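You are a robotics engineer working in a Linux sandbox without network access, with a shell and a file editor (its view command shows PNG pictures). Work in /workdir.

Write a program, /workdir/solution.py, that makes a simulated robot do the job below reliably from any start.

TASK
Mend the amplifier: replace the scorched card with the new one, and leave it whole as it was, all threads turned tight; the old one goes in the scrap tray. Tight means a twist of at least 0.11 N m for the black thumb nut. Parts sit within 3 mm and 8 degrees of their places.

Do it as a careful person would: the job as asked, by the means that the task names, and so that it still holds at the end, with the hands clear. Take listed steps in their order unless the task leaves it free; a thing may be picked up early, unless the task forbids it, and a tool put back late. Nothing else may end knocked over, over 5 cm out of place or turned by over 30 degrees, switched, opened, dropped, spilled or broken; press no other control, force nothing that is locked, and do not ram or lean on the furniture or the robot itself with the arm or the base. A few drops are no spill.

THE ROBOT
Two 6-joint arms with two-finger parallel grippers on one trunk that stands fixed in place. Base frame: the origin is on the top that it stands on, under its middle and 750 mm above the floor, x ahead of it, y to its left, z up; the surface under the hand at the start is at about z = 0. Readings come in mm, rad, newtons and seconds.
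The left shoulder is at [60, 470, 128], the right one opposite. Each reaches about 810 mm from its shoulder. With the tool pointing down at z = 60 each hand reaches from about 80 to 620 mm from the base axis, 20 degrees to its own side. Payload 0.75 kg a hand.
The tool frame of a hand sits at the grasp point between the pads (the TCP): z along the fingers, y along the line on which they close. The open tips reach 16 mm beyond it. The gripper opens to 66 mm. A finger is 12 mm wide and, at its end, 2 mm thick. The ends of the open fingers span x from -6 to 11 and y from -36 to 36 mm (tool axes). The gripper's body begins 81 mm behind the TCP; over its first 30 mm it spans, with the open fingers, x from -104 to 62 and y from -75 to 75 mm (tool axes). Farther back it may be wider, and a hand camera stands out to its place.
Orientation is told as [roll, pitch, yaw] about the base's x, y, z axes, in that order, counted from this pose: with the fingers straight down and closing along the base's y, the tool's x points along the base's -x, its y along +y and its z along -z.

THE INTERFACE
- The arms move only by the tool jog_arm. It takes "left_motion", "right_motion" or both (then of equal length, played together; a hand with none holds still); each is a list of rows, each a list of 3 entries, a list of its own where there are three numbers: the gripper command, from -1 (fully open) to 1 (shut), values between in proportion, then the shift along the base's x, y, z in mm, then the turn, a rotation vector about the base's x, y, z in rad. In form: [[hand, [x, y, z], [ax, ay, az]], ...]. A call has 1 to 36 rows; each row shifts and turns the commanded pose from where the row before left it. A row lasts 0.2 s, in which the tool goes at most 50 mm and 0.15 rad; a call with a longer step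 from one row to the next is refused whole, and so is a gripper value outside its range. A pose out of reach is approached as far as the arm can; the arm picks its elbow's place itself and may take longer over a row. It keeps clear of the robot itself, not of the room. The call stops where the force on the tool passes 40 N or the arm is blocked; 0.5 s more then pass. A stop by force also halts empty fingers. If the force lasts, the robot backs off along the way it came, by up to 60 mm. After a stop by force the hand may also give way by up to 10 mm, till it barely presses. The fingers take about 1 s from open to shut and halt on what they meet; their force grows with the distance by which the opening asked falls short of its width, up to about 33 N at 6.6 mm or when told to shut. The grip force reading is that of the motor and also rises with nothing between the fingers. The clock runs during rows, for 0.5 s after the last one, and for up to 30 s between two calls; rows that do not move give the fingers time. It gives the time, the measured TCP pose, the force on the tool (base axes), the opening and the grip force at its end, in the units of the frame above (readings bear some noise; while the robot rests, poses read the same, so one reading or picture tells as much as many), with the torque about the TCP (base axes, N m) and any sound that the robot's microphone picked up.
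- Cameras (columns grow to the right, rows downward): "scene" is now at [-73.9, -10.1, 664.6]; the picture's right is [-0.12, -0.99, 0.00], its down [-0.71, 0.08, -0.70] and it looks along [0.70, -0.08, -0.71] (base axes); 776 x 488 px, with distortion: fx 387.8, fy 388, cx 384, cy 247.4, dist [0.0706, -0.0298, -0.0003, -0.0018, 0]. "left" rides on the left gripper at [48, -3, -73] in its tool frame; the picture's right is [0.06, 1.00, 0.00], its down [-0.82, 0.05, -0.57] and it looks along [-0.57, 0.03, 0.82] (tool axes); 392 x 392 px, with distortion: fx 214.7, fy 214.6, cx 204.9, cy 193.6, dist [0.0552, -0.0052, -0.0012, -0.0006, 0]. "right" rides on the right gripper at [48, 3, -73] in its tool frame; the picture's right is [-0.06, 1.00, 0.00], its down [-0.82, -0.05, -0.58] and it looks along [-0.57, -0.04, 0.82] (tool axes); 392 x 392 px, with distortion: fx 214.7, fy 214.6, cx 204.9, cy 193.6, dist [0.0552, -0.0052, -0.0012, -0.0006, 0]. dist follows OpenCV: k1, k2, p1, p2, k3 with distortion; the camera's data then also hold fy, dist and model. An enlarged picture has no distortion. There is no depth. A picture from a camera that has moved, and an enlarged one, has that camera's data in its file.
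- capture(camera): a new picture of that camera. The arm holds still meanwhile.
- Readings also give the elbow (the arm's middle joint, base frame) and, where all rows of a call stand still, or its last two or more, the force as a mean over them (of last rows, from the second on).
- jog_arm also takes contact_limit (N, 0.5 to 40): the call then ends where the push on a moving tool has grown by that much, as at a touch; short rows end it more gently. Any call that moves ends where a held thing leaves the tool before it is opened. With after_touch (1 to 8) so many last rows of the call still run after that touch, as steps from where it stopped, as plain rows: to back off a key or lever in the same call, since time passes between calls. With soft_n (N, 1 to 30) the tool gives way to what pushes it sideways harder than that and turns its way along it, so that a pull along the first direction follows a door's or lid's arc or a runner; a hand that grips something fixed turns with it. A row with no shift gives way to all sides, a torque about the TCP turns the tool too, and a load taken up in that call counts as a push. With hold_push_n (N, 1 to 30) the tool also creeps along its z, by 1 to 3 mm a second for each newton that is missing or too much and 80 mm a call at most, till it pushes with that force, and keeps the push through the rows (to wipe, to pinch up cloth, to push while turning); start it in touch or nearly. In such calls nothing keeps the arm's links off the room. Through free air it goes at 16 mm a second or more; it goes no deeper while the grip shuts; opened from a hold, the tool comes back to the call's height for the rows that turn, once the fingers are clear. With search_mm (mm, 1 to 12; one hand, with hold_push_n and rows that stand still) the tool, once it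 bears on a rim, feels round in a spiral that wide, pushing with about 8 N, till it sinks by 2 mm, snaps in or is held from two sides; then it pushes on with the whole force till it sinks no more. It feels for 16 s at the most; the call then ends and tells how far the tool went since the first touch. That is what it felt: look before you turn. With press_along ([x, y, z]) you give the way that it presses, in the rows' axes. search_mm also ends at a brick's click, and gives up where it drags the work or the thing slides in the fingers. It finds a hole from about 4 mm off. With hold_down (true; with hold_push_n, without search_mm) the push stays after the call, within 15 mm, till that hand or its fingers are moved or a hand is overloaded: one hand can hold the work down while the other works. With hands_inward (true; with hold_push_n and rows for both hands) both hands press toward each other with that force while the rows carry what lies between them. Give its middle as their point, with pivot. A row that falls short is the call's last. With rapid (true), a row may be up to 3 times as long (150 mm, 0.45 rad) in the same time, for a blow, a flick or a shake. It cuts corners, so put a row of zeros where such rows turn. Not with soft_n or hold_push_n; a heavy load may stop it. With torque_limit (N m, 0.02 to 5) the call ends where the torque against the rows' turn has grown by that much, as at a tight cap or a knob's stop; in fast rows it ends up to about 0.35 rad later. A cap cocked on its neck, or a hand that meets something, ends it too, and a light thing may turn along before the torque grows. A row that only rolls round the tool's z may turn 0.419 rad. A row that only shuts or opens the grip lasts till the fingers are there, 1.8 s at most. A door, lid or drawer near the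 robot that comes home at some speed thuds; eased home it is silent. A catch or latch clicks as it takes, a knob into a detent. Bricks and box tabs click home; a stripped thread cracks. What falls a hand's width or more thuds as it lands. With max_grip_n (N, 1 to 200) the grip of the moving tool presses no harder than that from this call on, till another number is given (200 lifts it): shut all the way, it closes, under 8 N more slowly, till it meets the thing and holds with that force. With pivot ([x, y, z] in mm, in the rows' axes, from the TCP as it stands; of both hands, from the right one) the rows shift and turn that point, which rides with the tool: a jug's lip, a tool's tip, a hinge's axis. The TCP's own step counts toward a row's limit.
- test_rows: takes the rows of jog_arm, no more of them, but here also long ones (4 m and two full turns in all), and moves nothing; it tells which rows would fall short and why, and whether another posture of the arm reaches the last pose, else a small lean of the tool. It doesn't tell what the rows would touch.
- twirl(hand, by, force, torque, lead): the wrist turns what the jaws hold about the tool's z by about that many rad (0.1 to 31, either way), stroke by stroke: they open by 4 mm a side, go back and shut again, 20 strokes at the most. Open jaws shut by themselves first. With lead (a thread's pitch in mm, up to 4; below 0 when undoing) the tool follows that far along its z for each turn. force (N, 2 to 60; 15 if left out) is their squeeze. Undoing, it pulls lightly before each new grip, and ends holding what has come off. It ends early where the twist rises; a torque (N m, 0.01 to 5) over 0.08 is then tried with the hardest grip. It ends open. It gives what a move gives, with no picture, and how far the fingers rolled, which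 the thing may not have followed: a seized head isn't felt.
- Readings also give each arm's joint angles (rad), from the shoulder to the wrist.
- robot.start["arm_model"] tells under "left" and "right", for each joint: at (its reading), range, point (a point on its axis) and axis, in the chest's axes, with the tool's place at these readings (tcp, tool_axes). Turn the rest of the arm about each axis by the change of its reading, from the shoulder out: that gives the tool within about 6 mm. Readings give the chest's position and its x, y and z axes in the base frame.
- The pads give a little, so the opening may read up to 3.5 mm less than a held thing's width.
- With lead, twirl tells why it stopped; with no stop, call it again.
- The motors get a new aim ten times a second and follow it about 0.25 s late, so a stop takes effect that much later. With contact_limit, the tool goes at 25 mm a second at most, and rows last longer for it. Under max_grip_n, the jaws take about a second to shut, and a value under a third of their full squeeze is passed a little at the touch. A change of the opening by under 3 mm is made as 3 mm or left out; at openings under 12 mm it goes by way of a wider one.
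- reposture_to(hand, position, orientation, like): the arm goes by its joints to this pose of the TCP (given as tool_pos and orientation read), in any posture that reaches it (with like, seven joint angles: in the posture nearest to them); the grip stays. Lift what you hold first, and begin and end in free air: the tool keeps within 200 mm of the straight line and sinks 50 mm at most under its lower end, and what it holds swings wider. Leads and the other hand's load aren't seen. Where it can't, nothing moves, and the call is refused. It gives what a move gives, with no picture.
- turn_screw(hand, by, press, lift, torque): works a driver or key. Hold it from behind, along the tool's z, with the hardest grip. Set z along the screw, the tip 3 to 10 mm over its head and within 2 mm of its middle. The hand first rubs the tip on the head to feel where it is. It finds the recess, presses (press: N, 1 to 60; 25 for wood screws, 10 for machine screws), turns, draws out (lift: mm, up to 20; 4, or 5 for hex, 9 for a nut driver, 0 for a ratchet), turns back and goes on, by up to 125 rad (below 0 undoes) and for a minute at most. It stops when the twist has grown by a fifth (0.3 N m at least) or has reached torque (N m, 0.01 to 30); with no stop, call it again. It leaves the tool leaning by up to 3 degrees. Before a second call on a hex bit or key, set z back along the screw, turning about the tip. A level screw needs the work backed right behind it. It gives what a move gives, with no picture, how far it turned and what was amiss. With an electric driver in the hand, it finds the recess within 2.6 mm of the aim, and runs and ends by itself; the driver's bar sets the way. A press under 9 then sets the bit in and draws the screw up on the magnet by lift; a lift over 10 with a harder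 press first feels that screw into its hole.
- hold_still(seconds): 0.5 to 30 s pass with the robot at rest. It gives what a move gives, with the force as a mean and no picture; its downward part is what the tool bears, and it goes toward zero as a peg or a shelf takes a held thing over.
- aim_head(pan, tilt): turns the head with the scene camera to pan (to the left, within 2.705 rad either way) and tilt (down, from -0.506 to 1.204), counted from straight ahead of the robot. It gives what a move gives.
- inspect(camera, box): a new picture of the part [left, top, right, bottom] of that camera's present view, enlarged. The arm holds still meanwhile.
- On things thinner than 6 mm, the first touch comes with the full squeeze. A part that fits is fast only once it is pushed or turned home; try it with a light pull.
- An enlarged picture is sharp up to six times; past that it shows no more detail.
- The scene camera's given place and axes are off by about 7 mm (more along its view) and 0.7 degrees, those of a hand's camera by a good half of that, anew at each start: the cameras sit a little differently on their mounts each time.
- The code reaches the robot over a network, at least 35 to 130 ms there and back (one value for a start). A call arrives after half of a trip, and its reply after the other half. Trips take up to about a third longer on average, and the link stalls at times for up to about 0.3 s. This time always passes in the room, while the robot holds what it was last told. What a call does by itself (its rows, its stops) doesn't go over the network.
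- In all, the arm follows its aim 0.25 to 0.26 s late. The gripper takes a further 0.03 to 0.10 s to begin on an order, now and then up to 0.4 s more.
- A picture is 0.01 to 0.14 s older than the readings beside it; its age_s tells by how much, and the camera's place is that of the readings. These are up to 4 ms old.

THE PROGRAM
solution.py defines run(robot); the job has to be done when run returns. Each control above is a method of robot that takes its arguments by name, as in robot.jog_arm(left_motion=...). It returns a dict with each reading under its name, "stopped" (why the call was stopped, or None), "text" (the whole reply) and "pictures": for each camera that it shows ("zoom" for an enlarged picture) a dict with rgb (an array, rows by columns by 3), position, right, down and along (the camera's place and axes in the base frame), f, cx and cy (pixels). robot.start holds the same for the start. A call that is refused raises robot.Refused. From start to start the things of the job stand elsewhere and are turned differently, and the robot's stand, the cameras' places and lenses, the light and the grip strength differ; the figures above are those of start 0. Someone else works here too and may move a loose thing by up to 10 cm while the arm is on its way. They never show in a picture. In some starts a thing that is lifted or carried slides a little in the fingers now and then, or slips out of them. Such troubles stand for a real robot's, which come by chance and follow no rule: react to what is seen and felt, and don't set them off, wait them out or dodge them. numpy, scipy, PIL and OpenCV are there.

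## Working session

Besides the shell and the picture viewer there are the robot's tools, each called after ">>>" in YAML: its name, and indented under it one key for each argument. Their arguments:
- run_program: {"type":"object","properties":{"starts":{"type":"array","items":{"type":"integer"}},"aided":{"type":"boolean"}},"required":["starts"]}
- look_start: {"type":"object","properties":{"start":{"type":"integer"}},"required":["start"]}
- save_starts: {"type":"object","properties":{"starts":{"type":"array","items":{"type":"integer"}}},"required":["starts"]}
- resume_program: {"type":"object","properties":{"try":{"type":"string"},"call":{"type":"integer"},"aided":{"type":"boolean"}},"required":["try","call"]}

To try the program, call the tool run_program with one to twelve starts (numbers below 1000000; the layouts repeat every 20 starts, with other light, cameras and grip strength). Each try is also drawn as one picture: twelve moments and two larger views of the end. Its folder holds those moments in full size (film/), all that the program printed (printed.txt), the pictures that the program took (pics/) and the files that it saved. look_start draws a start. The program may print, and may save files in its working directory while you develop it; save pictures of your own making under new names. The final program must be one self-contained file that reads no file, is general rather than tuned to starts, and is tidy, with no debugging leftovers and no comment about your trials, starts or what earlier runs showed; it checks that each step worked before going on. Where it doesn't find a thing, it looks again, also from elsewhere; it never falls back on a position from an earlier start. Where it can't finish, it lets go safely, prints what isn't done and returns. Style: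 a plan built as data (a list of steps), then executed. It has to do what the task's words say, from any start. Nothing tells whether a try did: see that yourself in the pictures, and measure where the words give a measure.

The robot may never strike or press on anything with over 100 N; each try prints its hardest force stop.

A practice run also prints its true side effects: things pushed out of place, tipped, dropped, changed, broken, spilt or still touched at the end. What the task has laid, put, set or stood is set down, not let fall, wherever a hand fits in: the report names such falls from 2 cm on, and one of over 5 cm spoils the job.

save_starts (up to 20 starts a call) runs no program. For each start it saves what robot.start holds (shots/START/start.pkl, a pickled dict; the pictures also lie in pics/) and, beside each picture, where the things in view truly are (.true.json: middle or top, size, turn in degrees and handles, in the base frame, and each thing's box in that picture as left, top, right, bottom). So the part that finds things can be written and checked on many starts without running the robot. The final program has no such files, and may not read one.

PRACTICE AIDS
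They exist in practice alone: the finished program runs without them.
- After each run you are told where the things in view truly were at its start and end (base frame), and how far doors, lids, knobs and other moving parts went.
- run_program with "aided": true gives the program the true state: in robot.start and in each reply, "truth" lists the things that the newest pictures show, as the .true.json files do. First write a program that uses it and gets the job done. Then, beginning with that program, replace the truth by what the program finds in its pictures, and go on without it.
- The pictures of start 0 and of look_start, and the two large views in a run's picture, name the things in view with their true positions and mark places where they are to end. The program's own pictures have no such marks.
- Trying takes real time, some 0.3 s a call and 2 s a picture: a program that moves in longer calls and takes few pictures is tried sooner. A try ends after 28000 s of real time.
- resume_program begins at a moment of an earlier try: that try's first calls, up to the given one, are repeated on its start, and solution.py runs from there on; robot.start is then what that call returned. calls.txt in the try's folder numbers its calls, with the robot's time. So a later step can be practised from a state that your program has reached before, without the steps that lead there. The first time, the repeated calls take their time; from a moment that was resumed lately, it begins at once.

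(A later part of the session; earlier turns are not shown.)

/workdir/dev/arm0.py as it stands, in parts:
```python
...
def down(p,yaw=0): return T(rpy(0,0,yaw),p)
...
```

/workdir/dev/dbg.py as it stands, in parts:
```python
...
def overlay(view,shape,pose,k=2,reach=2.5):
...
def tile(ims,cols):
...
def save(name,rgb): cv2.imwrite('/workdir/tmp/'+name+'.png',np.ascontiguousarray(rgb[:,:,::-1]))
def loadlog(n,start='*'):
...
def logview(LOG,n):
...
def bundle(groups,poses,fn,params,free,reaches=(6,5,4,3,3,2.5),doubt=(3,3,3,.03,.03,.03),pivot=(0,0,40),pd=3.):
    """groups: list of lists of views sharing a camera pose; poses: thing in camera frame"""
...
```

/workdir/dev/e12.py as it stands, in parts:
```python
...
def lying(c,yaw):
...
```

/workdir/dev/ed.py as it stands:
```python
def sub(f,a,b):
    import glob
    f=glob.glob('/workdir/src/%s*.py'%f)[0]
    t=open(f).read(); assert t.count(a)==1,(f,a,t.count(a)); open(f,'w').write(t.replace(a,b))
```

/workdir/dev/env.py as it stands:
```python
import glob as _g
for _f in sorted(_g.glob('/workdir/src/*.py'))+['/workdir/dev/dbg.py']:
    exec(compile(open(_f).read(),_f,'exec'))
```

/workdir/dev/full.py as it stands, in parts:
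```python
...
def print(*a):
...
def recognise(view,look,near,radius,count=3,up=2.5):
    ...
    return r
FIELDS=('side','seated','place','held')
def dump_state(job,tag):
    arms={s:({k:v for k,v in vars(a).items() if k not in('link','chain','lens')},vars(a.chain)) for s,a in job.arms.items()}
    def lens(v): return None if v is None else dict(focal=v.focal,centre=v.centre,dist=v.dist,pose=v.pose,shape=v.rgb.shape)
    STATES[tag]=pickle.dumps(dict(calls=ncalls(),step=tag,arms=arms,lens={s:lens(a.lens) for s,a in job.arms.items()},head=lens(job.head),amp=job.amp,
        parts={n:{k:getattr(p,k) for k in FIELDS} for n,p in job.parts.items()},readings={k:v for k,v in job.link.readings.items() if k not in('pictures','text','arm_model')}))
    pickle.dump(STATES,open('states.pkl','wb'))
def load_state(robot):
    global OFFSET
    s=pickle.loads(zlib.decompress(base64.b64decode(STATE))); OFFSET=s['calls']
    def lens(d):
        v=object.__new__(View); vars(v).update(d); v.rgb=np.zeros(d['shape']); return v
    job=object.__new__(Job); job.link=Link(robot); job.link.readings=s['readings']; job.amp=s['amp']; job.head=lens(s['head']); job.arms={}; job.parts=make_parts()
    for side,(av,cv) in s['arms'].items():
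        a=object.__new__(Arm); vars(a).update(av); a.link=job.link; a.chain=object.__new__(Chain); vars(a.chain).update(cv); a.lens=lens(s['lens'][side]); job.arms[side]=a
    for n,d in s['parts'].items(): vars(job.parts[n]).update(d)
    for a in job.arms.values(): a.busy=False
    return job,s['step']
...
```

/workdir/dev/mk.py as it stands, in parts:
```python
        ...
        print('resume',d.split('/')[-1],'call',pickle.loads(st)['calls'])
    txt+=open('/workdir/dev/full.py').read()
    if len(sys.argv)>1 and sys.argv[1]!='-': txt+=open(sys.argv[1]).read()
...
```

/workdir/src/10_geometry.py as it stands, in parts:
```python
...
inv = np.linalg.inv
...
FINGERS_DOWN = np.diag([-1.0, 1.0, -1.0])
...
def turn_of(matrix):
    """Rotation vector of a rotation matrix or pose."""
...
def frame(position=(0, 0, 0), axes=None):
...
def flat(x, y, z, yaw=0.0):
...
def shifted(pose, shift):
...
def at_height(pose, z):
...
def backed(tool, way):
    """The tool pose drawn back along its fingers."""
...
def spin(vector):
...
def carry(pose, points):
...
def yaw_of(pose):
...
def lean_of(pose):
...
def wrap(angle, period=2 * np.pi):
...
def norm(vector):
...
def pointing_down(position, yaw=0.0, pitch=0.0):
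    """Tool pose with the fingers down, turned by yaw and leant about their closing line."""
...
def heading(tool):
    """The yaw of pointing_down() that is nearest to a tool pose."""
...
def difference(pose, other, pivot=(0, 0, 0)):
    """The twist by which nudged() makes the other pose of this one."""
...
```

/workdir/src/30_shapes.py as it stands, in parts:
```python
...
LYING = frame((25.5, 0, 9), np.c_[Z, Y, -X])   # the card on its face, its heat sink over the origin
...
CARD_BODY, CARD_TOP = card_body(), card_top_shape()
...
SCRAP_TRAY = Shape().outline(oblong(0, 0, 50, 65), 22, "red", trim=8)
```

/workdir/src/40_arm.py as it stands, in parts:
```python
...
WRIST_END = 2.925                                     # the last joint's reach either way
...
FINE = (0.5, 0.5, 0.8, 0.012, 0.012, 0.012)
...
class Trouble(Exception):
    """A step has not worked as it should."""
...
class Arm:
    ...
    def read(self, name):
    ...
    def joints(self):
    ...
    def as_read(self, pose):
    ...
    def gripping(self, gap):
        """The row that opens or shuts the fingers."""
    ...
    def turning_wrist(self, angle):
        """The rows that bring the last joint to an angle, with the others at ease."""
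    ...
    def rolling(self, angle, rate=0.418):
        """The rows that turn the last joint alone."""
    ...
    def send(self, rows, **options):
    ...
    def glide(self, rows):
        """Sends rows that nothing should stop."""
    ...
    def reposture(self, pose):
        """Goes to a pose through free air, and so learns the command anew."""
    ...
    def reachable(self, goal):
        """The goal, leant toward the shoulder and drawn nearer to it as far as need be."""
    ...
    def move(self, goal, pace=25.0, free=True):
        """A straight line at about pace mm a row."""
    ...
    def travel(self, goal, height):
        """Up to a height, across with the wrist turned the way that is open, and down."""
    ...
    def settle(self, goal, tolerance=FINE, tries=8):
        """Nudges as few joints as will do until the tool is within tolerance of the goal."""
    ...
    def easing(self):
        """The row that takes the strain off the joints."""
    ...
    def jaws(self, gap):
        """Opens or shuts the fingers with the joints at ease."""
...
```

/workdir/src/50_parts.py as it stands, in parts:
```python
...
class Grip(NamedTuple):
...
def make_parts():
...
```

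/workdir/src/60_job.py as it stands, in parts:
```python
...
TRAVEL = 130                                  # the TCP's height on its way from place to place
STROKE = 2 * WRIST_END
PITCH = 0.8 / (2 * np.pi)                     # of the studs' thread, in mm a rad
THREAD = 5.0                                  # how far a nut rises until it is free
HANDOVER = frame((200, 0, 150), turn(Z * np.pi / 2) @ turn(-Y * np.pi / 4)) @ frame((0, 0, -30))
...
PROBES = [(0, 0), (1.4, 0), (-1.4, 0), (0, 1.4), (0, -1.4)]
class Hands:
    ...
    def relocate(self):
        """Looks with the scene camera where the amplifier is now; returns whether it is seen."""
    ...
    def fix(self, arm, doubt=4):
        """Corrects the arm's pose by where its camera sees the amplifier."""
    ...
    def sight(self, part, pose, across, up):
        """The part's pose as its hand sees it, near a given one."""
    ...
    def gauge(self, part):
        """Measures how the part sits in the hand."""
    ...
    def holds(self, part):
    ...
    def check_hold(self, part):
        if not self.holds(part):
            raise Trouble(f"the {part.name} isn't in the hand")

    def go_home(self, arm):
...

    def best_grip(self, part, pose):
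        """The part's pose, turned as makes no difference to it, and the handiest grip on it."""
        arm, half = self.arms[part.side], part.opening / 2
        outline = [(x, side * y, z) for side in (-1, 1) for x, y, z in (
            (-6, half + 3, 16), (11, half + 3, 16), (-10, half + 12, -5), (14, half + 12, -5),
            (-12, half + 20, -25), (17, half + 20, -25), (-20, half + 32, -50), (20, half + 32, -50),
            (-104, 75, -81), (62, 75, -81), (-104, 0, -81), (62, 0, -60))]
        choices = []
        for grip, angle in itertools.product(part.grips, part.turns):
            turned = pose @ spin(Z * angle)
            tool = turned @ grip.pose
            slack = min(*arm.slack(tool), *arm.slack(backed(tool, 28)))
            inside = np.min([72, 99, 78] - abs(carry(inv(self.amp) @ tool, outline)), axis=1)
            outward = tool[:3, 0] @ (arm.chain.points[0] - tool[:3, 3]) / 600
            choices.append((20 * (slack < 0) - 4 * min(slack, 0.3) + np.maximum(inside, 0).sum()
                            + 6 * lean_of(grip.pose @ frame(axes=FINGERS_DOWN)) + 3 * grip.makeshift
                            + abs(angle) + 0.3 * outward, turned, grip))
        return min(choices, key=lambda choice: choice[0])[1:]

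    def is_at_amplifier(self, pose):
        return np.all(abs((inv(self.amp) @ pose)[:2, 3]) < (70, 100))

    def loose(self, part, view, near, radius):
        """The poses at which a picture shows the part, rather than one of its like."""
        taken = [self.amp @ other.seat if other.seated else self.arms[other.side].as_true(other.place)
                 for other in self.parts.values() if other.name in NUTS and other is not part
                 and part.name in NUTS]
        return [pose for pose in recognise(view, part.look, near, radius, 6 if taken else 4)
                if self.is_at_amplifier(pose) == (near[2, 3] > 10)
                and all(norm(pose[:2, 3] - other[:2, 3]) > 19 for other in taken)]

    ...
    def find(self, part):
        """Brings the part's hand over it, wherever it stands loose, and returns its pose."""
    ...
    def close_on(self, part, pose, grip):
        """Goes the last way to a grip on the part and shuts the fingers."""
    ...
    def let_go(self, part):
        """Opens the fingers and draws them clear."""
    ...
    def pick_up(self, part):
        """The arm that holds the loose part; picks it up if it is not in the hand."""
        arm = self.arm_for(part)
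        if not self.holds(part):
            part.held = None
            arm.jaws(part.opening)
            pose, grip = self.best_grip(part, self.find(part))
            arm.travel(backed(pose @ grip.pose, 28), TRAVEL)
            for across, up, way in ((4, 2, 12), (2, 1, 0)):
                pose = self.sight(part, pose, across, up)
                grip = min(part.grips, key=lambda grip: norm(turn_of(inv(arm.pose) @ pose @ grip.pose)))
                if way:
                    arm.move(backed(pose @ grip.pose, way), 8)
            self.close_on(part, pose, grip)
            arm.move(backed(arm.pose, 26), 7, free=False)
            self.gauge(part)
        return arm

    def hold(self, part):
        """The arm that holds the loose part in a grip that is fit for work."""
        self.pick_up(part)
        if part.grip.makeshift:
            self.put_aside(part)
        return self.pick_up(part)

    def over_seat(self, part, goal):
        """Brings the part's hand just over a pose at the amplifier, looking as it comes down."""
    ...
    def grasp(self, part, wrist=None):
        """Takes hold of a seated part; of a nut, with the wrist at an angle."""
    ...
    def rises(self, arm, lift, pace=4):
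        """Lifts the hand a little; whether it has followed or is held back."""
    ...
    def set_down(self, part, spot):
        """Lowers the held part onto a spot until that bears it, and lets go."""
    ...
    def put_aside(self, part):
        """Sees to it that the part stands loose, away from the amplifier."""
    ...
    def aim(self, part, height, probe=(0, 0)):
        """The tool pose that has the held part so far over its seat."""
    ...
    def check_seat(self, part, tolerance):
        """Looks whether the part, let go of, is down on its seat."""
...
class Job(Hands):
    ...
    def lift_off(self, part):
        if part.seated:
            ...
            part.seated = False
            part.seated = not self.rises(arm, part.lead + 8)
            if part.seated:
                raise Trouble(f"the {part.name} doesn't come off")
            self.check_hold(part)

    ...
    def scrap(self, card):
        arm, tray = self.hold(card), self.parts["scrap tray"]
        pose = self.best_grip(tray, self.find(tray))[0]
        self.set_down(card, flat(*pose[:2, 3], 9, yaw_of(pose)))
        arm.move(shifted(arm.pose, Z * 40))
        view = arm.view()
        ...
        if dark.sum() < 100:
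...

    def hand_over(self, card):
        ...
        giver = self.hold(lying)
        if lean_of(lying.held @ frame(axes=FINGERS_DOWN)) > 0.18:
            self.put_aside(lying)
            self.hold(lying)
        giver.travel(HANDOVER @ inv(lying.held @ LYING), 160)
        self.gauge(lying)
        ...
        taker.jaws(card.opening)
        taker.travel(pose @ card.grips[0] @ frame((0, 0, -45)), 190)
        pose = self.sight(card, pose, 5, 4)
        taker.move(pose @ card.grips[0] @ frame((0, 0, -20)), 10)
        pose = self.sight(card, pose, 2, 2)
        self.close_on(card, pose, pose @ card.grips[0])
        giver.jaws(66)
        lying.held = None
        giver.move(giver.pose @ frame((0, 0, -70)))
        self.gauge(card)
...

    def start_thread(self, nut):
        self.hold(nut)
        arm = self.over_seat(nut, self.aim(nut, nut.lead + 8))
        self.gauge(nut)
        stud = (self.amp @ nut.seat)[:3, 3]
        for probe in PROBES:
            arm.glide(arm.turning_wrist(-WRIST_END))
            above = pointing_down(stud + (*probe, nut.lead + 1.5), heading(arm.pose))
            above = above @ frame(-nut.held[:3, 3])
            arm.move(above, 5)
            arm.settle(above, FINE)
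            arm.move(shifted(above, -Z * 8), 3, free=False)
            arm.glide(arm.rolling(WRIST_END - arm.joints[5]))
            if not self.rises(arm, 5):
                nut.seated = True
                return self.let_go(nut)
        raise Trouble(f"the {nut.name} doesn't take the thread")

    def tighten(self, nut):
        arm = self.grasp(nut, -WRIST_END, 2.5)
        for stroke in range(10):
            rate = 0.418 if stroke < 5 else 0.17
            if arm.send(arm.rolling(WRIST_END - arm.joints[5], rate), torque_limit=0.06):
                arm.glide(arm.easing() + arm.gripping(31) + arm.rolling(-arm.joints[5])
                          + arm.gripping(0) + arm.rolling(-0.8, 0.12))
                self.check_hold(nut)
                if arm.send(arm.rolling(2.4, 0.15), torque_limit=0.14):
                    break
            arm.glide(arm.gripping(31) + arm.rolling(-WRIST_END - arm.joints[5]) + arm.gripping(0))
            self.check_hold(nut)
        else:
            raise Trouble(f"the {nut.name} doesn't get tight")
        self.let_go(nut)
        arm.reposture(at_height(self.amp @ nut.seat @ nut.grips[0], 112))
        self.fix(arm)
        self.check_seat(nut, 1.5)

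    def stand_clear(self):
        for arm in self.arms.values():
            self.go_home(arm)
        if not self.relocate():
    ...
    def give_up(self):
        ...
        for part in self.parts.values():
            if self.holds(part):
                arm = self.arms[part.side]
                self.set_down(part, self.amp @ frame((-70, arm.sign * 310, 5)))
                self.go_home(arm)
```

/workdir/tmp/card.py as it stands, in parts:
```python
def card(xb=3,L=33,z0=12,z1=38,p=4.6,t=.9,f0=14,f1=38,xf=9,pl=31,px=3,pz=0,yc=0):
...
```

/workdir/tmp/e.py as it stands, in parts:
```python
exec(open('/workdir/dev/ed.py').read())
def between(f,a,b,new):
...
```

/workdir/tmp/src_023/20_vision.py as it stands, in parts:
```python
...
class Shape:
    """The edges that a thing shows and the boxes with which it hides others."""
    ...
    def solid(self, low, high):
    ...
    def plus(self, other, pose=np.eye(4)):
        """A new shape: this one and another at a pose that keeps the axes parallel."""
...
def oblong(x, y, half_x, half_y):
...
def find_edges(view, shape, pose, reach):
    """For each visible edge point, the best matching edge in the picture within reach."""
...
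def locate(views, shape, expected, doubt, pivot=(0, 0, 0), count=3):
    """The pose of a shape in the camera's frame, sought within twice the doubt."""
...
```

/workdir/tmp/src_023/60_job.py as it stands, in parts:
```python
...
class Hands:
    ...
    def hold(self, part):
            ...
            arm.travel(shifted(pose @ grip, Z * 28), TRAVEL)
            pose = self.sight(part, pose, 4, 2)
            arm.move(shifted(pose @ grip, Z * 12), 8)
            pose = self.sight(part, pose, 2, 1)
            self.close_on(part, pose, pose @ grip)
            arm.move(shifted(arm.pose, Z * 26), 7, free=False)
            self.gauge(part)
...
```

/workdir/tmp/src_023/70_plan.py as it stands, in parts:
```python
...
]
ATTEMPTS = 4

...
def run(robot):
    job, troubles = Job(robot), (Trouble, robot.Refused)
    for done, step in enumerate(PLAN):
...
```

```bash
cd /workdir; cat > tmp/p.py <<'E'
exec(open('/workdir/dev/ed.py').read())
t=open('/workdir/src/60_job.py').read()
a=t.index('    def best_grip'); b=t.index('    def is_at_amplifier')
t=t[:a]+'''    def awkwardness(self, part, tool):
        """How badly a tool pose on the part suits the arm's reach and the amplifier's bulk."""
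        arm, half = self.arms[part.side], part.opening / 2
        outline = [(x, side * y, z) for side in (-1, 1) for x, y, z in (
            (-6, half + 3, 16), (11, half + 3, 16), (-10, half + 12, -5), (14, half + 12, -5),
            (-12, half + 20, -25), (17, half + 20, -25), (-20, half + 32, -50), (20, half + 32, -50),
            (-104, 75, -81), (62, 75, -81), (-104, 0, -81), (62, 0, -60))]
        slack = min(*arm.slack(tool), *arm.slack(backed(tool, 28)))
        inside = np.min([72, 99, 78] - abs(carry(inv(self.amp) @ tool, outline)), axis=1)
        outward = tool[:3, 0] @ (arm.chain.points[0] - tool[:3, 3]) / 600
        return 20 * (slack < 0) - 4 * min(slack, 0.3) + np.maximum(inside, 0).sum() + 0.3 * outward

    def best_grip(self, part, pose):
        """The part's pose, turned as makes no difference to it, and the handiest grip on it."""
        choices = []
        for grip, angle in itertools.product(part.grips, part.turns):
            turned = pose @ spin(Z * angle)
            choices.append((self.awkwardness(part, turned @ grip.pose) + abs(angle) + 3 * grip.makeshift
                            + 6 * lean_of(grip.pose @ frame(axes=FINGERS_DOWN)), turned, grip))
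        return min(choices, key=lambda choice: choice[0])[1:]

    def nearest_grip(self, part, pose):
        """The grip on the part that the hand is lined up with."""
        seen = inv(self.arms[part.side].pose) @ pose
        return min(part.grips, key=lambda grip: norm(turn_of(seen @ grip.pose)))

'''+t[b:]
open('/workdir/src/60_job.py','w').write(t)
sub('60','(near[2, 3] > 10)','(near[2, 3] > 25)')
sub('60','''            for across, up, way in ((4, 2, 12), (2, 1, 0)):
                pose = self.sight(part, pose, across, up)
                grip = min(part.grips, key=lambda grip: norm(turn_of(inv(arm.pose) @ pose @ grip.pose)))
                if way:
                    arm.move(backed(pose @ grip.pose, way), 8)
            self.close_on(part, pose, grip)
''','''            pose = self.sight(part, pose, 4, 2)
            arm.move(backed(pose @ self.nearest_grip(part, pose).pose, 12), 8)
            pose = self.sight(part, pose, 2, 1)
            self.close_on(part, pose, self.nearest_grip(part, pose))
''')
sub('60','''                if part.grip.makeshift:
                    spot = spot @ spin(-Z * heading(inv(part.held)))
                self.set_down(part, spot)
''','''                turns = part.turns if len(part.turns) > 1 else np.arange(-1, 3) * np.pi / 2
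                angle = min(turns, key=lambda angle: abs(angle) + self.awkwardness(
                    part, spot @ spin(Z * angle) @ inv(part.held)))
                self.set_down(part, spot @ spin(Z * angle))
''')
sub('60','''            part.seated = not self.rises(arm, part.lead + 8)
            if part.seated:
                raise''','''            if not self.rises(arm, part.lead + 8):
                part.seated = True
                raise''')
sub('60','''        arm, tray = self.hold(card), self.parts["scrap tray"]
        pose = self.best_grip(tray, self.find(tray))[0]
        self.set_down(card, flat(*pose[:2, 3], 9, yaw_of(pose)))
''','''        arm, tray = self.pick_up(card), self.parts["scrap tray"]
        pose = self.best_grip(tray, self.find(tray))[0]
        arm.travel(flat(*pose[:2, 3], 50, yaw_of(pose)) @ inv(card.held), TRAVEL)
        pose = self.sight(tray, pose, 5, 2)
        self.set_down(card, flat(*pose[:2, 3], 9, yaw_of(pose)))
''')
sub('60','''        if lean_of(lying.held @ frame(axes=FINGERS_DOWN)) > 0.18:
            self.put_aside(lying)
            self.hold(lying)
''','')
sub('60','''        taker.travel(pose @ card.grips[0] @ frame((0, 0, -45)), 190)''','''        taker.travel(backed(pose @ card.grips[0].pose, 45), 190)''')
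sub('60','''        taker.move(pose @ card.grips[0] @ frame((0, 0, -20)), 10)''','''        taker.move(backed(pose @ card.grips[0].pose, 20), 10)''')
sub('60','''self.close_on(card, pose, pose @ card.grips[0])''','''self.close_on(card, pose, card.grips[0])''')
sub('60','''giver.move(giver.pose @ frame((0, 0, -70)))''','''giver.move(backed(giver.pose, 70))''')
sub('60','''            if not self.holds(part):
                self.over_seat(part, shifted(self.amp @ part.seat @ part.grips[0], Z * 13))
''','''            if self.holds(part):
                self.put_aside(part)
            self.over_seat(part, shifted(self.amp @ part.seat @ part.grips[0].pose, Z * 13))
''')
t=open('/workdir/src/60_job.py').read()
a=t.index('    def start_thread')
t=t[:a]+'''    def start_thread(self, nut):
        if nut.seated:
            return
        self.hold(nut)
        arm = self.over_seat(nut, self.aim(nut, nut.lead + 8))
        self.gauge(nut)
        stud = (self.amp @ nut.seat)[:3, 3]
        for probe in 1.5 * np.array(PROBES):
            arm.glide(arm.turning_wrist(-WRIST_END))
            above = pointing_down(stud + (*probe, nut.lead + 1.5), heading(arm.pose))
            above = above @ frame(-nut.held[:3, 3])
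            arm.move(above, 5)
            arm.settle(above, FINE)
            arm.move(shifted(above, -Z * 8), 3, free=False)
            arm.glide(arm.rolling(WRIST_END - arm.joints[5]))
            if not self.rises(arm, 5):
                nut.seated, nut.rise = True, THREAD - PITCH * STROKE
                self.let_go(nut)
                return
        raise Trouble(f"the {nut.name} doesn't take the thread")

    def tighten(self, nut):
        """Runs the nut down, slowly near its seat, and makes sure of a stop with a fresh grip."""
        arm = self.grasp(nut, -WRIST_END)
        while nut.rise > -THREAD / 2:
            start = arm.joints[5]
            rate = 0.418 if nut.rise > PITCH * STROKE else 0.17
            stopped = arm.send(arm.rolling(WRIST_END - start, rate), torque_limit=0.06)
            nut.rise -= PITCH * (arm.joints[5] - start)
            if stopped:
                arm.glide(arm.easing() + arm.gripping(31) + arm.rolling(-arm.joints[5])
                          + arm.gripping(0) + arm.rolling(-0.8, 0.12))
                self.check_hold(nut)
                stopped = arm.send(arm.rolling(2.4, 0.15), torque_limit=TIGHT)
                nut.rise -= PITCH * arm.joints[5]
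                if stopped and "torque" in stopped:
                    break
            arm.glide(arm.gripping(31) + arm.rolling(-WRIST_END - arm.joints[5]) + arm.gripping(0))
            self.check_hold(nut)
        else:
            raise Trouble(f"the {nut.name} doesn't get tight")
        if nut.rise > THREAD / 3:
            raise Trouble(f"the {nut.name} jams before it is down")
        nut.rise = 0
        self.let_go(nut)
        arm.reposture(at_height(self.amp @ nut.seat @ nut.grips[0].pose, 112))
        self.fix(arm)
        self.check_seat(nut, THREAD)

    def stand_clear(self):
        for arm in self.arms.values():
            self.go_home(arm)
        if not self.relocate():
            raise Trouble("the amplifier doesn't look whole")

    def recover(self):
        """Takes the hands out of the work, with what they hold loose, and looks afresh."""
        loads = {}
        for part in self.parts.values():
            if self.holds(part) and not part.seated:
                loads[part.side], part.grip = part, part.grip._replace(makeshift=True)
            elif part.held is not None:
                self.note_loss(part)
        for arm in sorted(self.arms.values(), key=lambda arm: (arm.side in loads, arm.busy)):
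            arm.busy = False
            if arm.side not in loads:
                arm.jaws(max(arm.gap + 8, 36) if arm.grip > 0 else arm.gap)
                arm.move(arm.reachable(backed(arm.pose, 25)), 8, free=False)
            arm.move(arm.reachable(at_height(arm.pose, max(arm.pose[2, 3], TRAVEL + 20))), 15,
                     free=False)
            self.go_home(arm)
            arm.reposture(arm.home)
        if self.amp is not None:
            self.relocate()

    def note_loss(self, part):
        """Takes note that the part is no longer held, and of where it has most likely come down."""
        arm = self.arms[part.side]
        pose, part.held = arm.pose @ part.held, None
        level = part.seat[2, 3] if part.seat is not None and self.is_at_amplifier(pose) else 4
        part.place = arm.as_read(flat(*pose[:2, 3], level, yaw_of(pose)))

    def give_up(self):
        """Sets down what the hands hold, and takes them out of the work."""
        self.recover()
        for part in self.parts.values():
            if self.holds(part):
                arm = self.arms[part.side]
                self.set_down(part, self.amp @ frame((-70, arm.sign * 310, 5)))
                self.go_home(arm)
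'''
open('/workdir/src/60_job.py','w').write(t)
sub('60','''THREAD = 5.0  ''','''TIGHT = 0.14                                  # the growth in twist that ends the tightening
THREAD = 5.0  ''')
sub('70','''(Trouble, robot.Refused)''','''(Trouble, robot.Refused, ValueError, IndexError)''')
sub('70','ATTEMPTS = 4','ATTEMPTS = 5')
E
python3 tmp/p.py; sed -i "s/FIELDS=('side','seated','place','held')/FIELDS=('side','seated','place','held','rise')/" dev/full.py
python3 - <<'E'
t=open('/workdir/dev/full.py').read()
t=t.replace("parts={n:{k:getattr(p,k) for k in FIELDS} for n,p in job.parts.items()}","parts={n:dict({k:getattr(p,k) for k in FIELDS},grip=p.grip and tuple(p.grip)) for n,p in job.parts.items()}")
t=t.replace("for n,d in s['parts'].items(): vars(job.parts[n]).update(d)","""for n,d in s['parts'].items():
        p=job.parts[n]; vars(p).update(d); p.grip=Grip(*d['grip']) if d.get('grip') else p.grips[0]""")
open('/workdir/dev/full.py','w').write(t)
E
cat > tmp/t.py <<'E'
exec(open('/workdir/dev/env.py').read())
import glob,time
P=make_parts()
# replay every logged recognise-type picture of interest
for s,n,name,near in ((9,259,'lid',(101,-200,0)),(9,266,'lid',(101,-200,0)),(16,260,'lid',(100,190,0)),(9,290,'lid',(140,-130,4))):
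    st,L=loadlog(23,s); r=[x for x in L if x[0]==n][0][3]; v=logview(L,n)
    if 'eye' in r: v.pose=r['eye']
    t=time.time(); print(s,n,[(p[:3,3],round(np.degrees(yaw_of(p)))) for p in recognise(v,P[name].look,flat(*near),170 if 'eye' in r else 120,4)],'%.1fs'%(time.time()-t))
E
python3 tmp/t.py; grep -h "recognise" runs/023_start{0,2,3,5,9,12,15,16}/out.txt | wc -l
```

```text
9 259 [(array([  95.22, -204.89,   -0.19]), 2)] 0.3s
9 266 [(array([  95.45, -205.59,   -0.05]), 2)] 0.3s
16 260 [(array([109.58, 193.48,   0.69]), -1)] 0.3s
9 290 [(array([   3.29, -182.76,   -0.81]), -4)] 0.4s
242
```

```bash
cd /workdir; cat > tmp/t.py <<'E'
exec(open('/workdir/dev/env.py').read())
import glob,time,re
from multiprocessing import Pool
P=make_parts(); LK={'striped':'lying card','dark':'front left nut','yellow':'bar','red':'scrap tray','blue':'lid'}
def job(s):
    st,L=loadlog(23,s); out=[]; seen=0
    for line in open('/workdir/runs/023_start%d/out.txt'%s):
        m=re.match(r'(\d+)\s+recognise (\w+) (.*?)\[(.*)\] near \[(.*)\]',line)
        if not m or int(m[1])<10: continue
        n=int(m[1]); near=np.array(m[5].split(),float); r=[x for x in L if x[0]==n][0][3]; v=logview(L,n)
        old=re.findall(r'-?\d+\.?\d*',m[4])
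        if m[2]=='blue' and not old: continue
        if 'eye' in r: v.pose=r['eye']
        look=P[LK[m[2]]].look; FITS=[]
        global is_good
        g0=is_good
        def g(f,l): FITS.append('%d/%.2f'%(f.matched,f.share)); return g0(f,l)
        is_good=g
        t=time.time(); res=recognise(v,look,flat(*near),170 if 'eye' in r else 120,4); is_good=g0
        new=[*res[0][:3,3],np.degrees(yaw_of(res[0]))] if res else []
        same=(not old and not new) or (old and new and (m[2]=='dark' or norm(np.array(old[:2],float)-new[:2])<3))
        if not same or m[2]=='striped': out.append('%d %d %s %s old %s %s new %s %s %.1fs'%(s,n,'scene' if 'eye' in r else 'hand',m[2],m[3].split()[:1],old,FITS[:3],np.round(new),time.time()-t))
    return out
with Pool(4) as p:
    for o in p.map(job,(0,2,3,5,9,12,15,16)): print('\n'.join(o[:7]))
E
python3 tmp/t.py | tr -d "'"; nproc
```

```text
0 187 scene striped old [70/0.34] [] new [75/0.32, 65/0.28, 57/0.24] [] 3.5s
0 188 scene striped old [169/0.81] [518.7, 82.9, 4.6, -99] new [203/0.86, 68/0.25, 50/0.21] [520.  83.   4. -99.] 3.0s
0 190 hand striped old [139/0.66] [524.2, 88.2, 3.3, -98] new [154/0.65, 52/0.22, 37/0.23] [525.  91.   1. -98.] 6.6s
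0 205 hand striped old [165/0.79] [551.9, 75.8, 1.8, -96] new [182/0.77, 43/0.18, 27/0.12] [552.  76.   2. -96.] 5.2s
0 207 hand striped old [145/0.69] [551., 76.8, 0.5, -95] new [145/0.62, 59/0.30, 58/0.21] [552.  80.  -2. -95.] 4.6s
0 224 hand striped old [135/0.67] [553.7, 74.1, 0.7, -100] new [145/0.64, 59/0.31, 51/0.18] [ 555.   77.   -1. -100.] 2.7s
0 245 hand striped old [40/0.31] [] new [61/0.28, 23/0.27, 23/0.11] [] 2.6s
2 188 scene striped old [150/0.72] [281.8, 255.4, 5.8, 167] new [192/0.68, 62/0.26, 51/0.22] [283. 256.   3. 168.] 3.8s
2 190 hand striped old [147/0.70] [284., 256., 5.6, 168] new [186/0.66, 33/0.15, 33/0.14] [283. 257.   4. 168.] 4.0s
3 183 scene striped old [166/0.79] [435., 248.2, 5.3, 94] new [227/0.81, 68/0.29, 64/0.27] [436. 249.   4.  94.] 3.4s
3 185 hand striped old [139/0.66] [432.4, 242.6, 3.7, 93] new [187/0.67, 72/0.26, 27/0.13] [432. 243.   3.  93.] 4.7s
5 185 scene striped old [167/0.79] [299.2, 228.2, 6.5, -81] new [188/0.67, 75/0.32, 61/0.26] [302. 230.   2. -82.] 1.6s
5 187 hand striped old [132/0.63] [302.9, 224.6, 7.1, -82] new [151/0.64, 22/0.12, 10/0.06] [303. 225.   7. -82.] 2.9s
9 184 scene striped old [179/0.85] [339.3, 203.7, 5.7, -64] new [206/0.87, 72/0.31, 56/0.24] [339. 204.   5. -63.] 3.6s
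9 186 hand striped old [155/0.74] [336.2, 204.7, 4.3, -63] new [191/0.68, 20/0.09, 17/0.07] [336. 204.   3. -63.] 3.8s
12 192 scene striped old [163/0.77] [394.2, 162., 5.1, -114] new [206/0.73, 67/0.29, 58/0.25] [ 395.  162.    4. -114.] 1.8s
12 194 hand striped old [154/0.73] [380.7, 153.2, 2.5, -116] new [151/0.64, 29/0.12, 23/0.11] [ 381.  153.    2. -116.] 4.0s
15 190 scene striped old [120/0.61] [449.2, 86.1, 3.3, 16] new [136/0.51, 74/0.32, 68/0.29] [448.  86.   5.  16.] 3.0s
15 192 hand striped old [114/0.54] [442., 87.3, 5.1, 16] new [140/0.50, 52/0.22, 42/0.18] [ 445.   88.    2. -164.] 2.6s
16 183 scene striped old [175/0.83] [383.1, 221.8, 5.2, -169] new [210/0.79, 70/0.30, 53/0.23] [381. 221.   6.  10.] 1.6s
16 185 hand striped old [174/0.83] [374.3, 220.5, 5.5, 11] new [187/0.79, 24/0.10, 25/0.09] [374. 221.   6.  11.] 2.5s
16 187 hand striped old [172/0.82] [374.9, 219.8, 5.7, 11] new [187/0.79, 24/0.11, 22/0.10] [375. 220.   6.  11.] 2.3s
2
```

```bash
cd /workdir; cat > tmp/t.py <<'E'
exec(open('/workdir/dev/env.py').read())
def fn(px=3,pz=0,lx=-2,lz=0,hw=30.5,mx=-7,mz=38.3,bx=2.5,bz=11,bt=38,bw=33):
    shape = Shape().solid((2.5, -14, 13.3), (8.4, 14, 37.7)).solid((1, -32, 1.5), (2, 32, 37.5))
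    shape.outline(oblong(mx, 0, 2.1, 7.1), mz, "light", step=0.85)
    shape.line((bx, -33, bz), (bx, 33, bz), Z, "green", X, 2)
    shape.line((px, -28.5, pz), (px, 28.5, pz), -Z, "either", X + 0.7 * Z, 1.2)
    shape.line((lx, -27, lz), (lx, 27, lz), -X, "either", -Z - 0.25 * X, 1.2)
    for side in (-1, 1):
        shape.line((bx, side * 17, bt), (bx, side * 33, bt), -Z, "green", X, 2)
        shape.line((bx, side * bw, 11), (bx, side * bw, 38), -side * Y, "green", X, 2)
        shape.line((px, side * hw, 1.5), (px, side * hw, 10), side * Y, "either", X, 1.2)
    for y in range(-15, 16, 5):
        for side, end in ((-1, 13), (1, 38)):
            shape.line((9, y + side, 13), (9, y + side, 38), -side * Y, "light", X, 4, 2)
            shape.line((9, y - 0.5, end), (9, y + 0.5, end), -side * Z, "light", X)
    return Shape().plus(shape,LYING)
G=[];Pz=[];ims=[]
for s,ns in ((0,(209,228)),(12,(196,198,204)),(16,(191,197)),(2,(194,200)),(3,(189,195)),(5,(191,197)),(9,(190,196))):
    st,L=loadlog(23,s)
    for n in ns:
        r=[x for x in L if x[0]==n][0][3]; G.append([logview(L,n)]); Pz.append(r['fit'])
p=dict(px=3,pz=0,lx=-2,lz=0,hw=30.5,mx=-7,mz=38.3,bx=2.5,bz=11,bt=38,bw=33)
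p,Q=bundle(G,Pz,fn,p,['px','pz','lx','hw','mx','bz','bt','bw'],pivot=(0,0,17),pd=1.)
save('a',tile([cv2.resize(overlay(G[i][0],fn(**p),Q[i]),(520,520),interpolation=cv2.INTER_AREA) for i in (0,3,4,7,8,11)],3))
E
python3 tmp/t.py
```

```text
share 0.79 px=0.53(0.09)  pz=-0.40(0.03)  lx=-2.00(1.00)  hw=30.50(1.00)  mx=-6.54(0.16)  bz=11.12(0.03)  bt=38.46(0.04)  bw=33.22(0.03)
```

View /workdir/tmp/a.png

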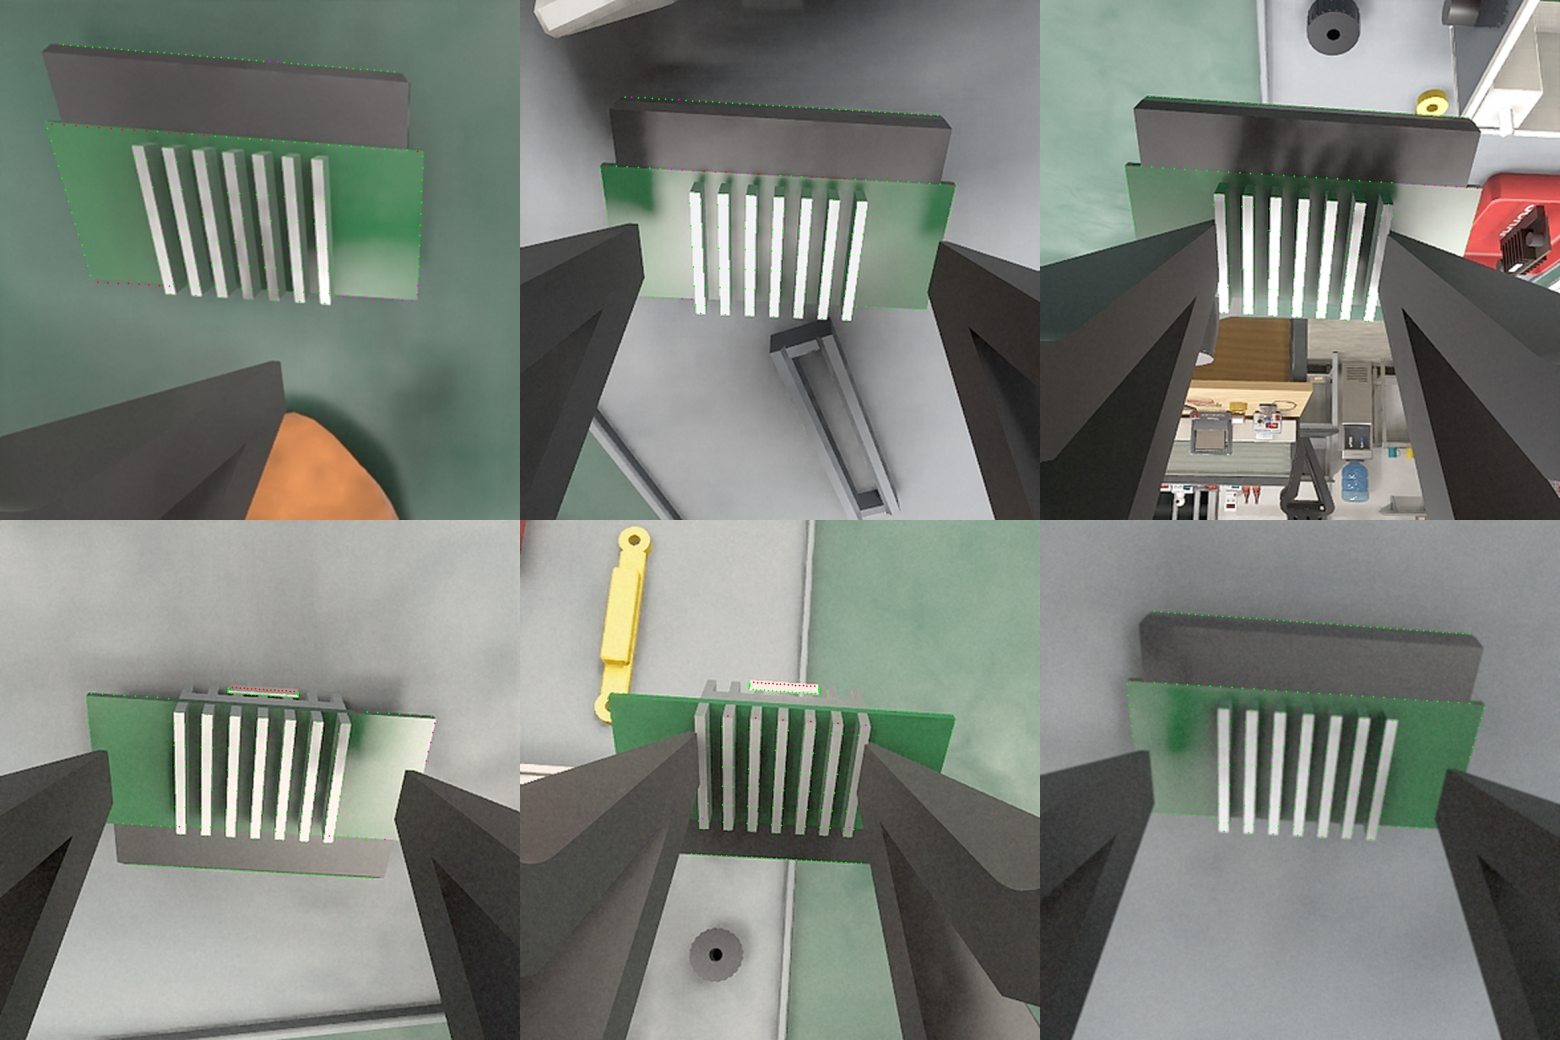

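```bash
cd /workdir; cat > tmp/t.py <<'E'
exec(open('/workdir/dev/env.py').read())
def fn(px,pz,sx,hw,m0,m1,mz,bx,bz,bt,bw,f0,f1):
    shape = Shape().solid((2.5, -14, 13.3), (8.4, 14, 37.7)).solid((1, -32, 11.5), (2, 32, 37.5))
    shape.outline([(m0,-7.1),(m1,-7.1),(m1,7.1),(m0,7.1)], mz, "light", step=0.85)
    shape.line((bx, -33, bz), (bx, 33, bz), Z, "green", X, 2)
    shape.line((px, -28.5, pz), (px, 28.5, pz), -Z, "either", X, 1.2)
    for side in (-1, 1):
        shape.line((bx, side * 17, bt), (bx, side * 33, bt), -Z, "green", X, 2)
        shape.line((bx, side * bw, 11), (bx, side * bw, 38), -side * Y, "green", X, 2)
        shape.line((sx, side * hw, 1.5), (sx, side * hw, 10), side * Y, "either", X, 1.2)
    for y in range(-15, 16, 5):
        for side, end in ((-1, f0), (1, f1)):
            shape.line((9, y + side, 13), (9, y + side, 38), -side * Y, "light", X, 4, 2)
            shape.line((9, y - 0.5, end), (9, y + 0.5, end), -side * Z, "light", X)
    return Shape().plus(shape,LYING)
G=[];Pz=[];ims=[]
for s,ns in ((0,(209,228)),(12,(196,198,204)),(16,(191,197)),(2,(194,200)),(3,(189,195)),(5,(191,197)),(9,(190,196))):
    st,L=loadlog(23,s)
    for n in ns:
        r=[x for x in L if x[0]==n][0][3]; G.append([logview(L,n)]); Pz.append(r['fit'])
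p=dict(px=.5,pz=-.4,sx=2.5,hw=30.5,m0=-9.1,m1=-4.9,mz=38.3,bx=2.5,bz=11,bt=38,bw=33,f0=13,f1=38)
p,Q=bundle(G,Pz,fn,p,['px','pz','sx','hw','m0','m1','bx','bz','bt','bw','f0'],pivot=(0,0,17),pd=1.)
E
python3 tmp/t.py
```

```text
share 0.82 px=0.63(0.10)  pz=-0.51(0.05)  sx=2.78(0.20)  hw=30.08(0.07)  m0=-9.88(0.23)  m1=-4.06(0.18)  bx=2.53(0.08)  bz=11.02(0.05)  bt=38.42(0.04)  bw=33.22(0.04)  f0=12.86(0.05)
```

```bash
cd /workdir; cat > tmp/p.py <<'E'
exec(open('/workdir/dev/ed.py').read())
t=open('/workdir/src/30_shapes.py').read()
a=t.index('    shape = Shape().solid((2.5, -14'); b=t.index('    for y in range(-15, 16, 5):\n        for side, end')
t=t[:a]+'''    shape = Shape().solid((2.5, -14, 13.3), (8.4, 14, 37.7)).solid((1, -32, 11.5), (2, 32, 37.5))
    shape.outline(oblong(-7, 0, 2.8, 7.1), 38.3, "light", step=0.85)
    shape.line((2.5, -33, 11), (2.5, 33, 11), Z, "green", X, 2)
    shape.line((0.6, -28.5, -0.5), (0.6, 28.5, -0.5), -Z, "either", X, 1.2)
    for side in (-1, 1):
        shape.line((2.5, side * 17, 38.4), (2.5, side * 33, 38.4), -Z, "green", X, 2)
        shape.line((2.5, side * 33.2, 11), (2.5, side * 33.2, 38), -side * Y, "green", X, 2)
        shape.line((2.8, side * 30.1, 1.5), (2.8, side * 30.1, 10), side * Y, "either", X, 1.2)
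'''+t[b:]
open('/workdir/src/30_shapes.py','w').write(t)
E
python3 tmp/p.py
cat > tmp/flip.py <<'E'
exec(open('/workdir/dev/env.py').read())
import glob
look=make_parts()['lying card'].look
for f in sorted(glob.glob('/workdir/runs/023_*/log.pkl')):
    st,L=pickle.load(open(f,'rb')); out=[]
    for n,c,kw,r,rd in L:
        if r.get('who','').endswith('lying card') and n<215:
            v=logview(L,n)
            F=[locate([v],look.shape,r['fit']@spin(Z*a),(2,2,2,.06,.06,.04),look.blob) for a in (0,np.pi)]
            out.append('%d: %.2f %3d|%.2f %3d'%(n,F[0].share,F[0].score,F[1].share,F[1].score))
    print(f.split('/')[-2][9:],'   '.join(out))
for s,ns in ((15,(190,192)),(16,(183,185)),(5,(185,187)),(0,(188,190))):
    st,L=loadlog(23,s)
    for n in ns:
        r=[x for x in L if x[0]==n][0][3]; v=logview(L,n)
        if 'eye' in r: v.pose=r['eye']
        near={15:(445,87,4),16:(380,220,4),5:(300,225,4),0:(520,85,4)}[s]
        g0=is_good; FITS=[]
        def is_good(f,l): FITS.append('%d/%.2f'%(f.matched,f.share)); return g0(f,l)
        res=recognise(v,look,flat(*near),100,2); is_good=g0
        print(s,n,FITS,[(p[:3,3].round(),round(np.degrees(yaw_of(p)))) for p in res[:1]])
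E
python3 tmp/flip.py
```

```text
0 192: 0.39  35|0.30  19   209: 0.67 104|0.45  58   211: 0.37  31|0.22  11
12 196: 0.78 142|0.44  53   198: 0.79 136|0.43  46   202: 0.82 128|0.40  30   204: 0.84 133|0.47  42
15 194: 0.55  71|0.73 142   196: 0.59  76|0.76 143   202: 0.57  62|0.91 160   204: 0.53  53|0.65  81
16 189: 0.78 142|0.44  51   191: 0.84 152|0.43  45   195: 0.82 129|0.44  37   197: 0.80 123|0.47  43
2 192: 0.85 186|0.56  69   194: 0.85 178|0.55  64   198: 0.88 149|0.54  54   200: 0.87 146|0.54  55
3 187: 0.82 176|0.53  65   189: 0.85 179|0.56  67   193: 0.87 143|0.55  56   195: 0.92 161|0.52  51
5 189: 0.82 154|0.43  48   191: 0.86 161|0.46  52   195: 0.85 139|0.45  38   197: 0.82 127|0.48  45
9 188: 0.86 200|0.63  93   190: 0.84 176|0.60  78   194: 0.91 158|0.51  49   196: 0.89 154|0.56  59
15 190 ['138/0.51', '53/0.22'] [(array([448.,  86.,   5.]), 16)]
15 192 ['173/0.61', '64/0.29'] [(array([445.,  88.,   3.]), -164)]
16 183 ['221/0.82', '53/0.22'] [(array([382., 221.,   5.]), 11)]
16 185 ['179/0.76', '24/0.10'] [(array([374., 220.,   4.]), 12)]
5 185 ['178/0.75', '34/0.15'] [(array([301., 229.,   4.]), -81)]
5 187 ['149/0.63', '21/0.11'] [(array([302., 226.,   4.]), -82)]
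0 188 ['188/0.80', '52/0.22'] [(array([520.,  83.,   3.]), -99)]
0 190 ['153/0.65', '48/0.21'] [(array([525.,  91.,   3.]), -98)]
```

```bash
cd /workdir; cat > tmp/t.py <<'E'
exec(open('/workdir/dev/env.py').read())
P=make_parts(); ims=[]
for s in (2,9,16):
    st,L=loadlog(23,s); S=pickle.load(open('/workdir/runs/023_start%d/states.pkl'%s,'rb'))
    a=pickle.loads(S[14]); b=pickle.loads(S[15]); held=a['parts']['scorched card']['held']
    pics=[x for x in L if a['calls']<x[0]<=b['calls'] and 'cam' in x[3]]
    v=logview(L,pics[0][0]); pose=recognise(v,P['scrap tray'].look,flat(*(a['amp']@frame((50,-270,5)))[:3,3]),100)[0]
    w=logview(L,pics[-1][0])
    f=locate([w],SCRAP_TRAY,inv(w.pose)@pose,(5,5,2,.03,.03,.04),(0,0,12)); print(s,'after',round(f.matched),'%.2f'%f.share,difference(inv(w.pose)@pose,f.pose))
    ims+= [cv2.resize(overlay(w,SCRAP_TRAY,f.pose),(500,500))]
    for h in (35,50,70):
        tool=flat(*pose[:2,3],h,wrap(yaw_of(pose),np.pi))@inv(held); w.pose=tool@w.mount; w.solids=[(inv(w.mount)@held,CARD_BODY.boxes)]
        print('   h',h,'visible',len(find_edges(w,SCRAP_TRAY,inv(w.pose)@pose,3)[0]),'of',len(SCRAP_TRAY.rows))
save('a',tile(ims,3))
E
python3 tmp/t.py
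```

```text
2 after 38 0.41 [ 0.62 -6.93 -0.74  0.   -0.    0.  ]
   h 35 visible 106 of 152
   h 50 visible 106 of 152
   h 70 visible 109 of 152
9 after 102 0.95 [ 2.72 -6.57  0.36  0.01 -0.02 -0.01]
   h 35 visible 104 of 152
   h 50 visible 102 of 152
   h 70 visible 104 of 152
16 after 103 0.93 [-0.5   0.07  0.21 -0.01 -0.01 -0.01]
   h 35 visible 106 of 152
   h 50 visible 108 of 152
   h 70 visible 111 of 152
```

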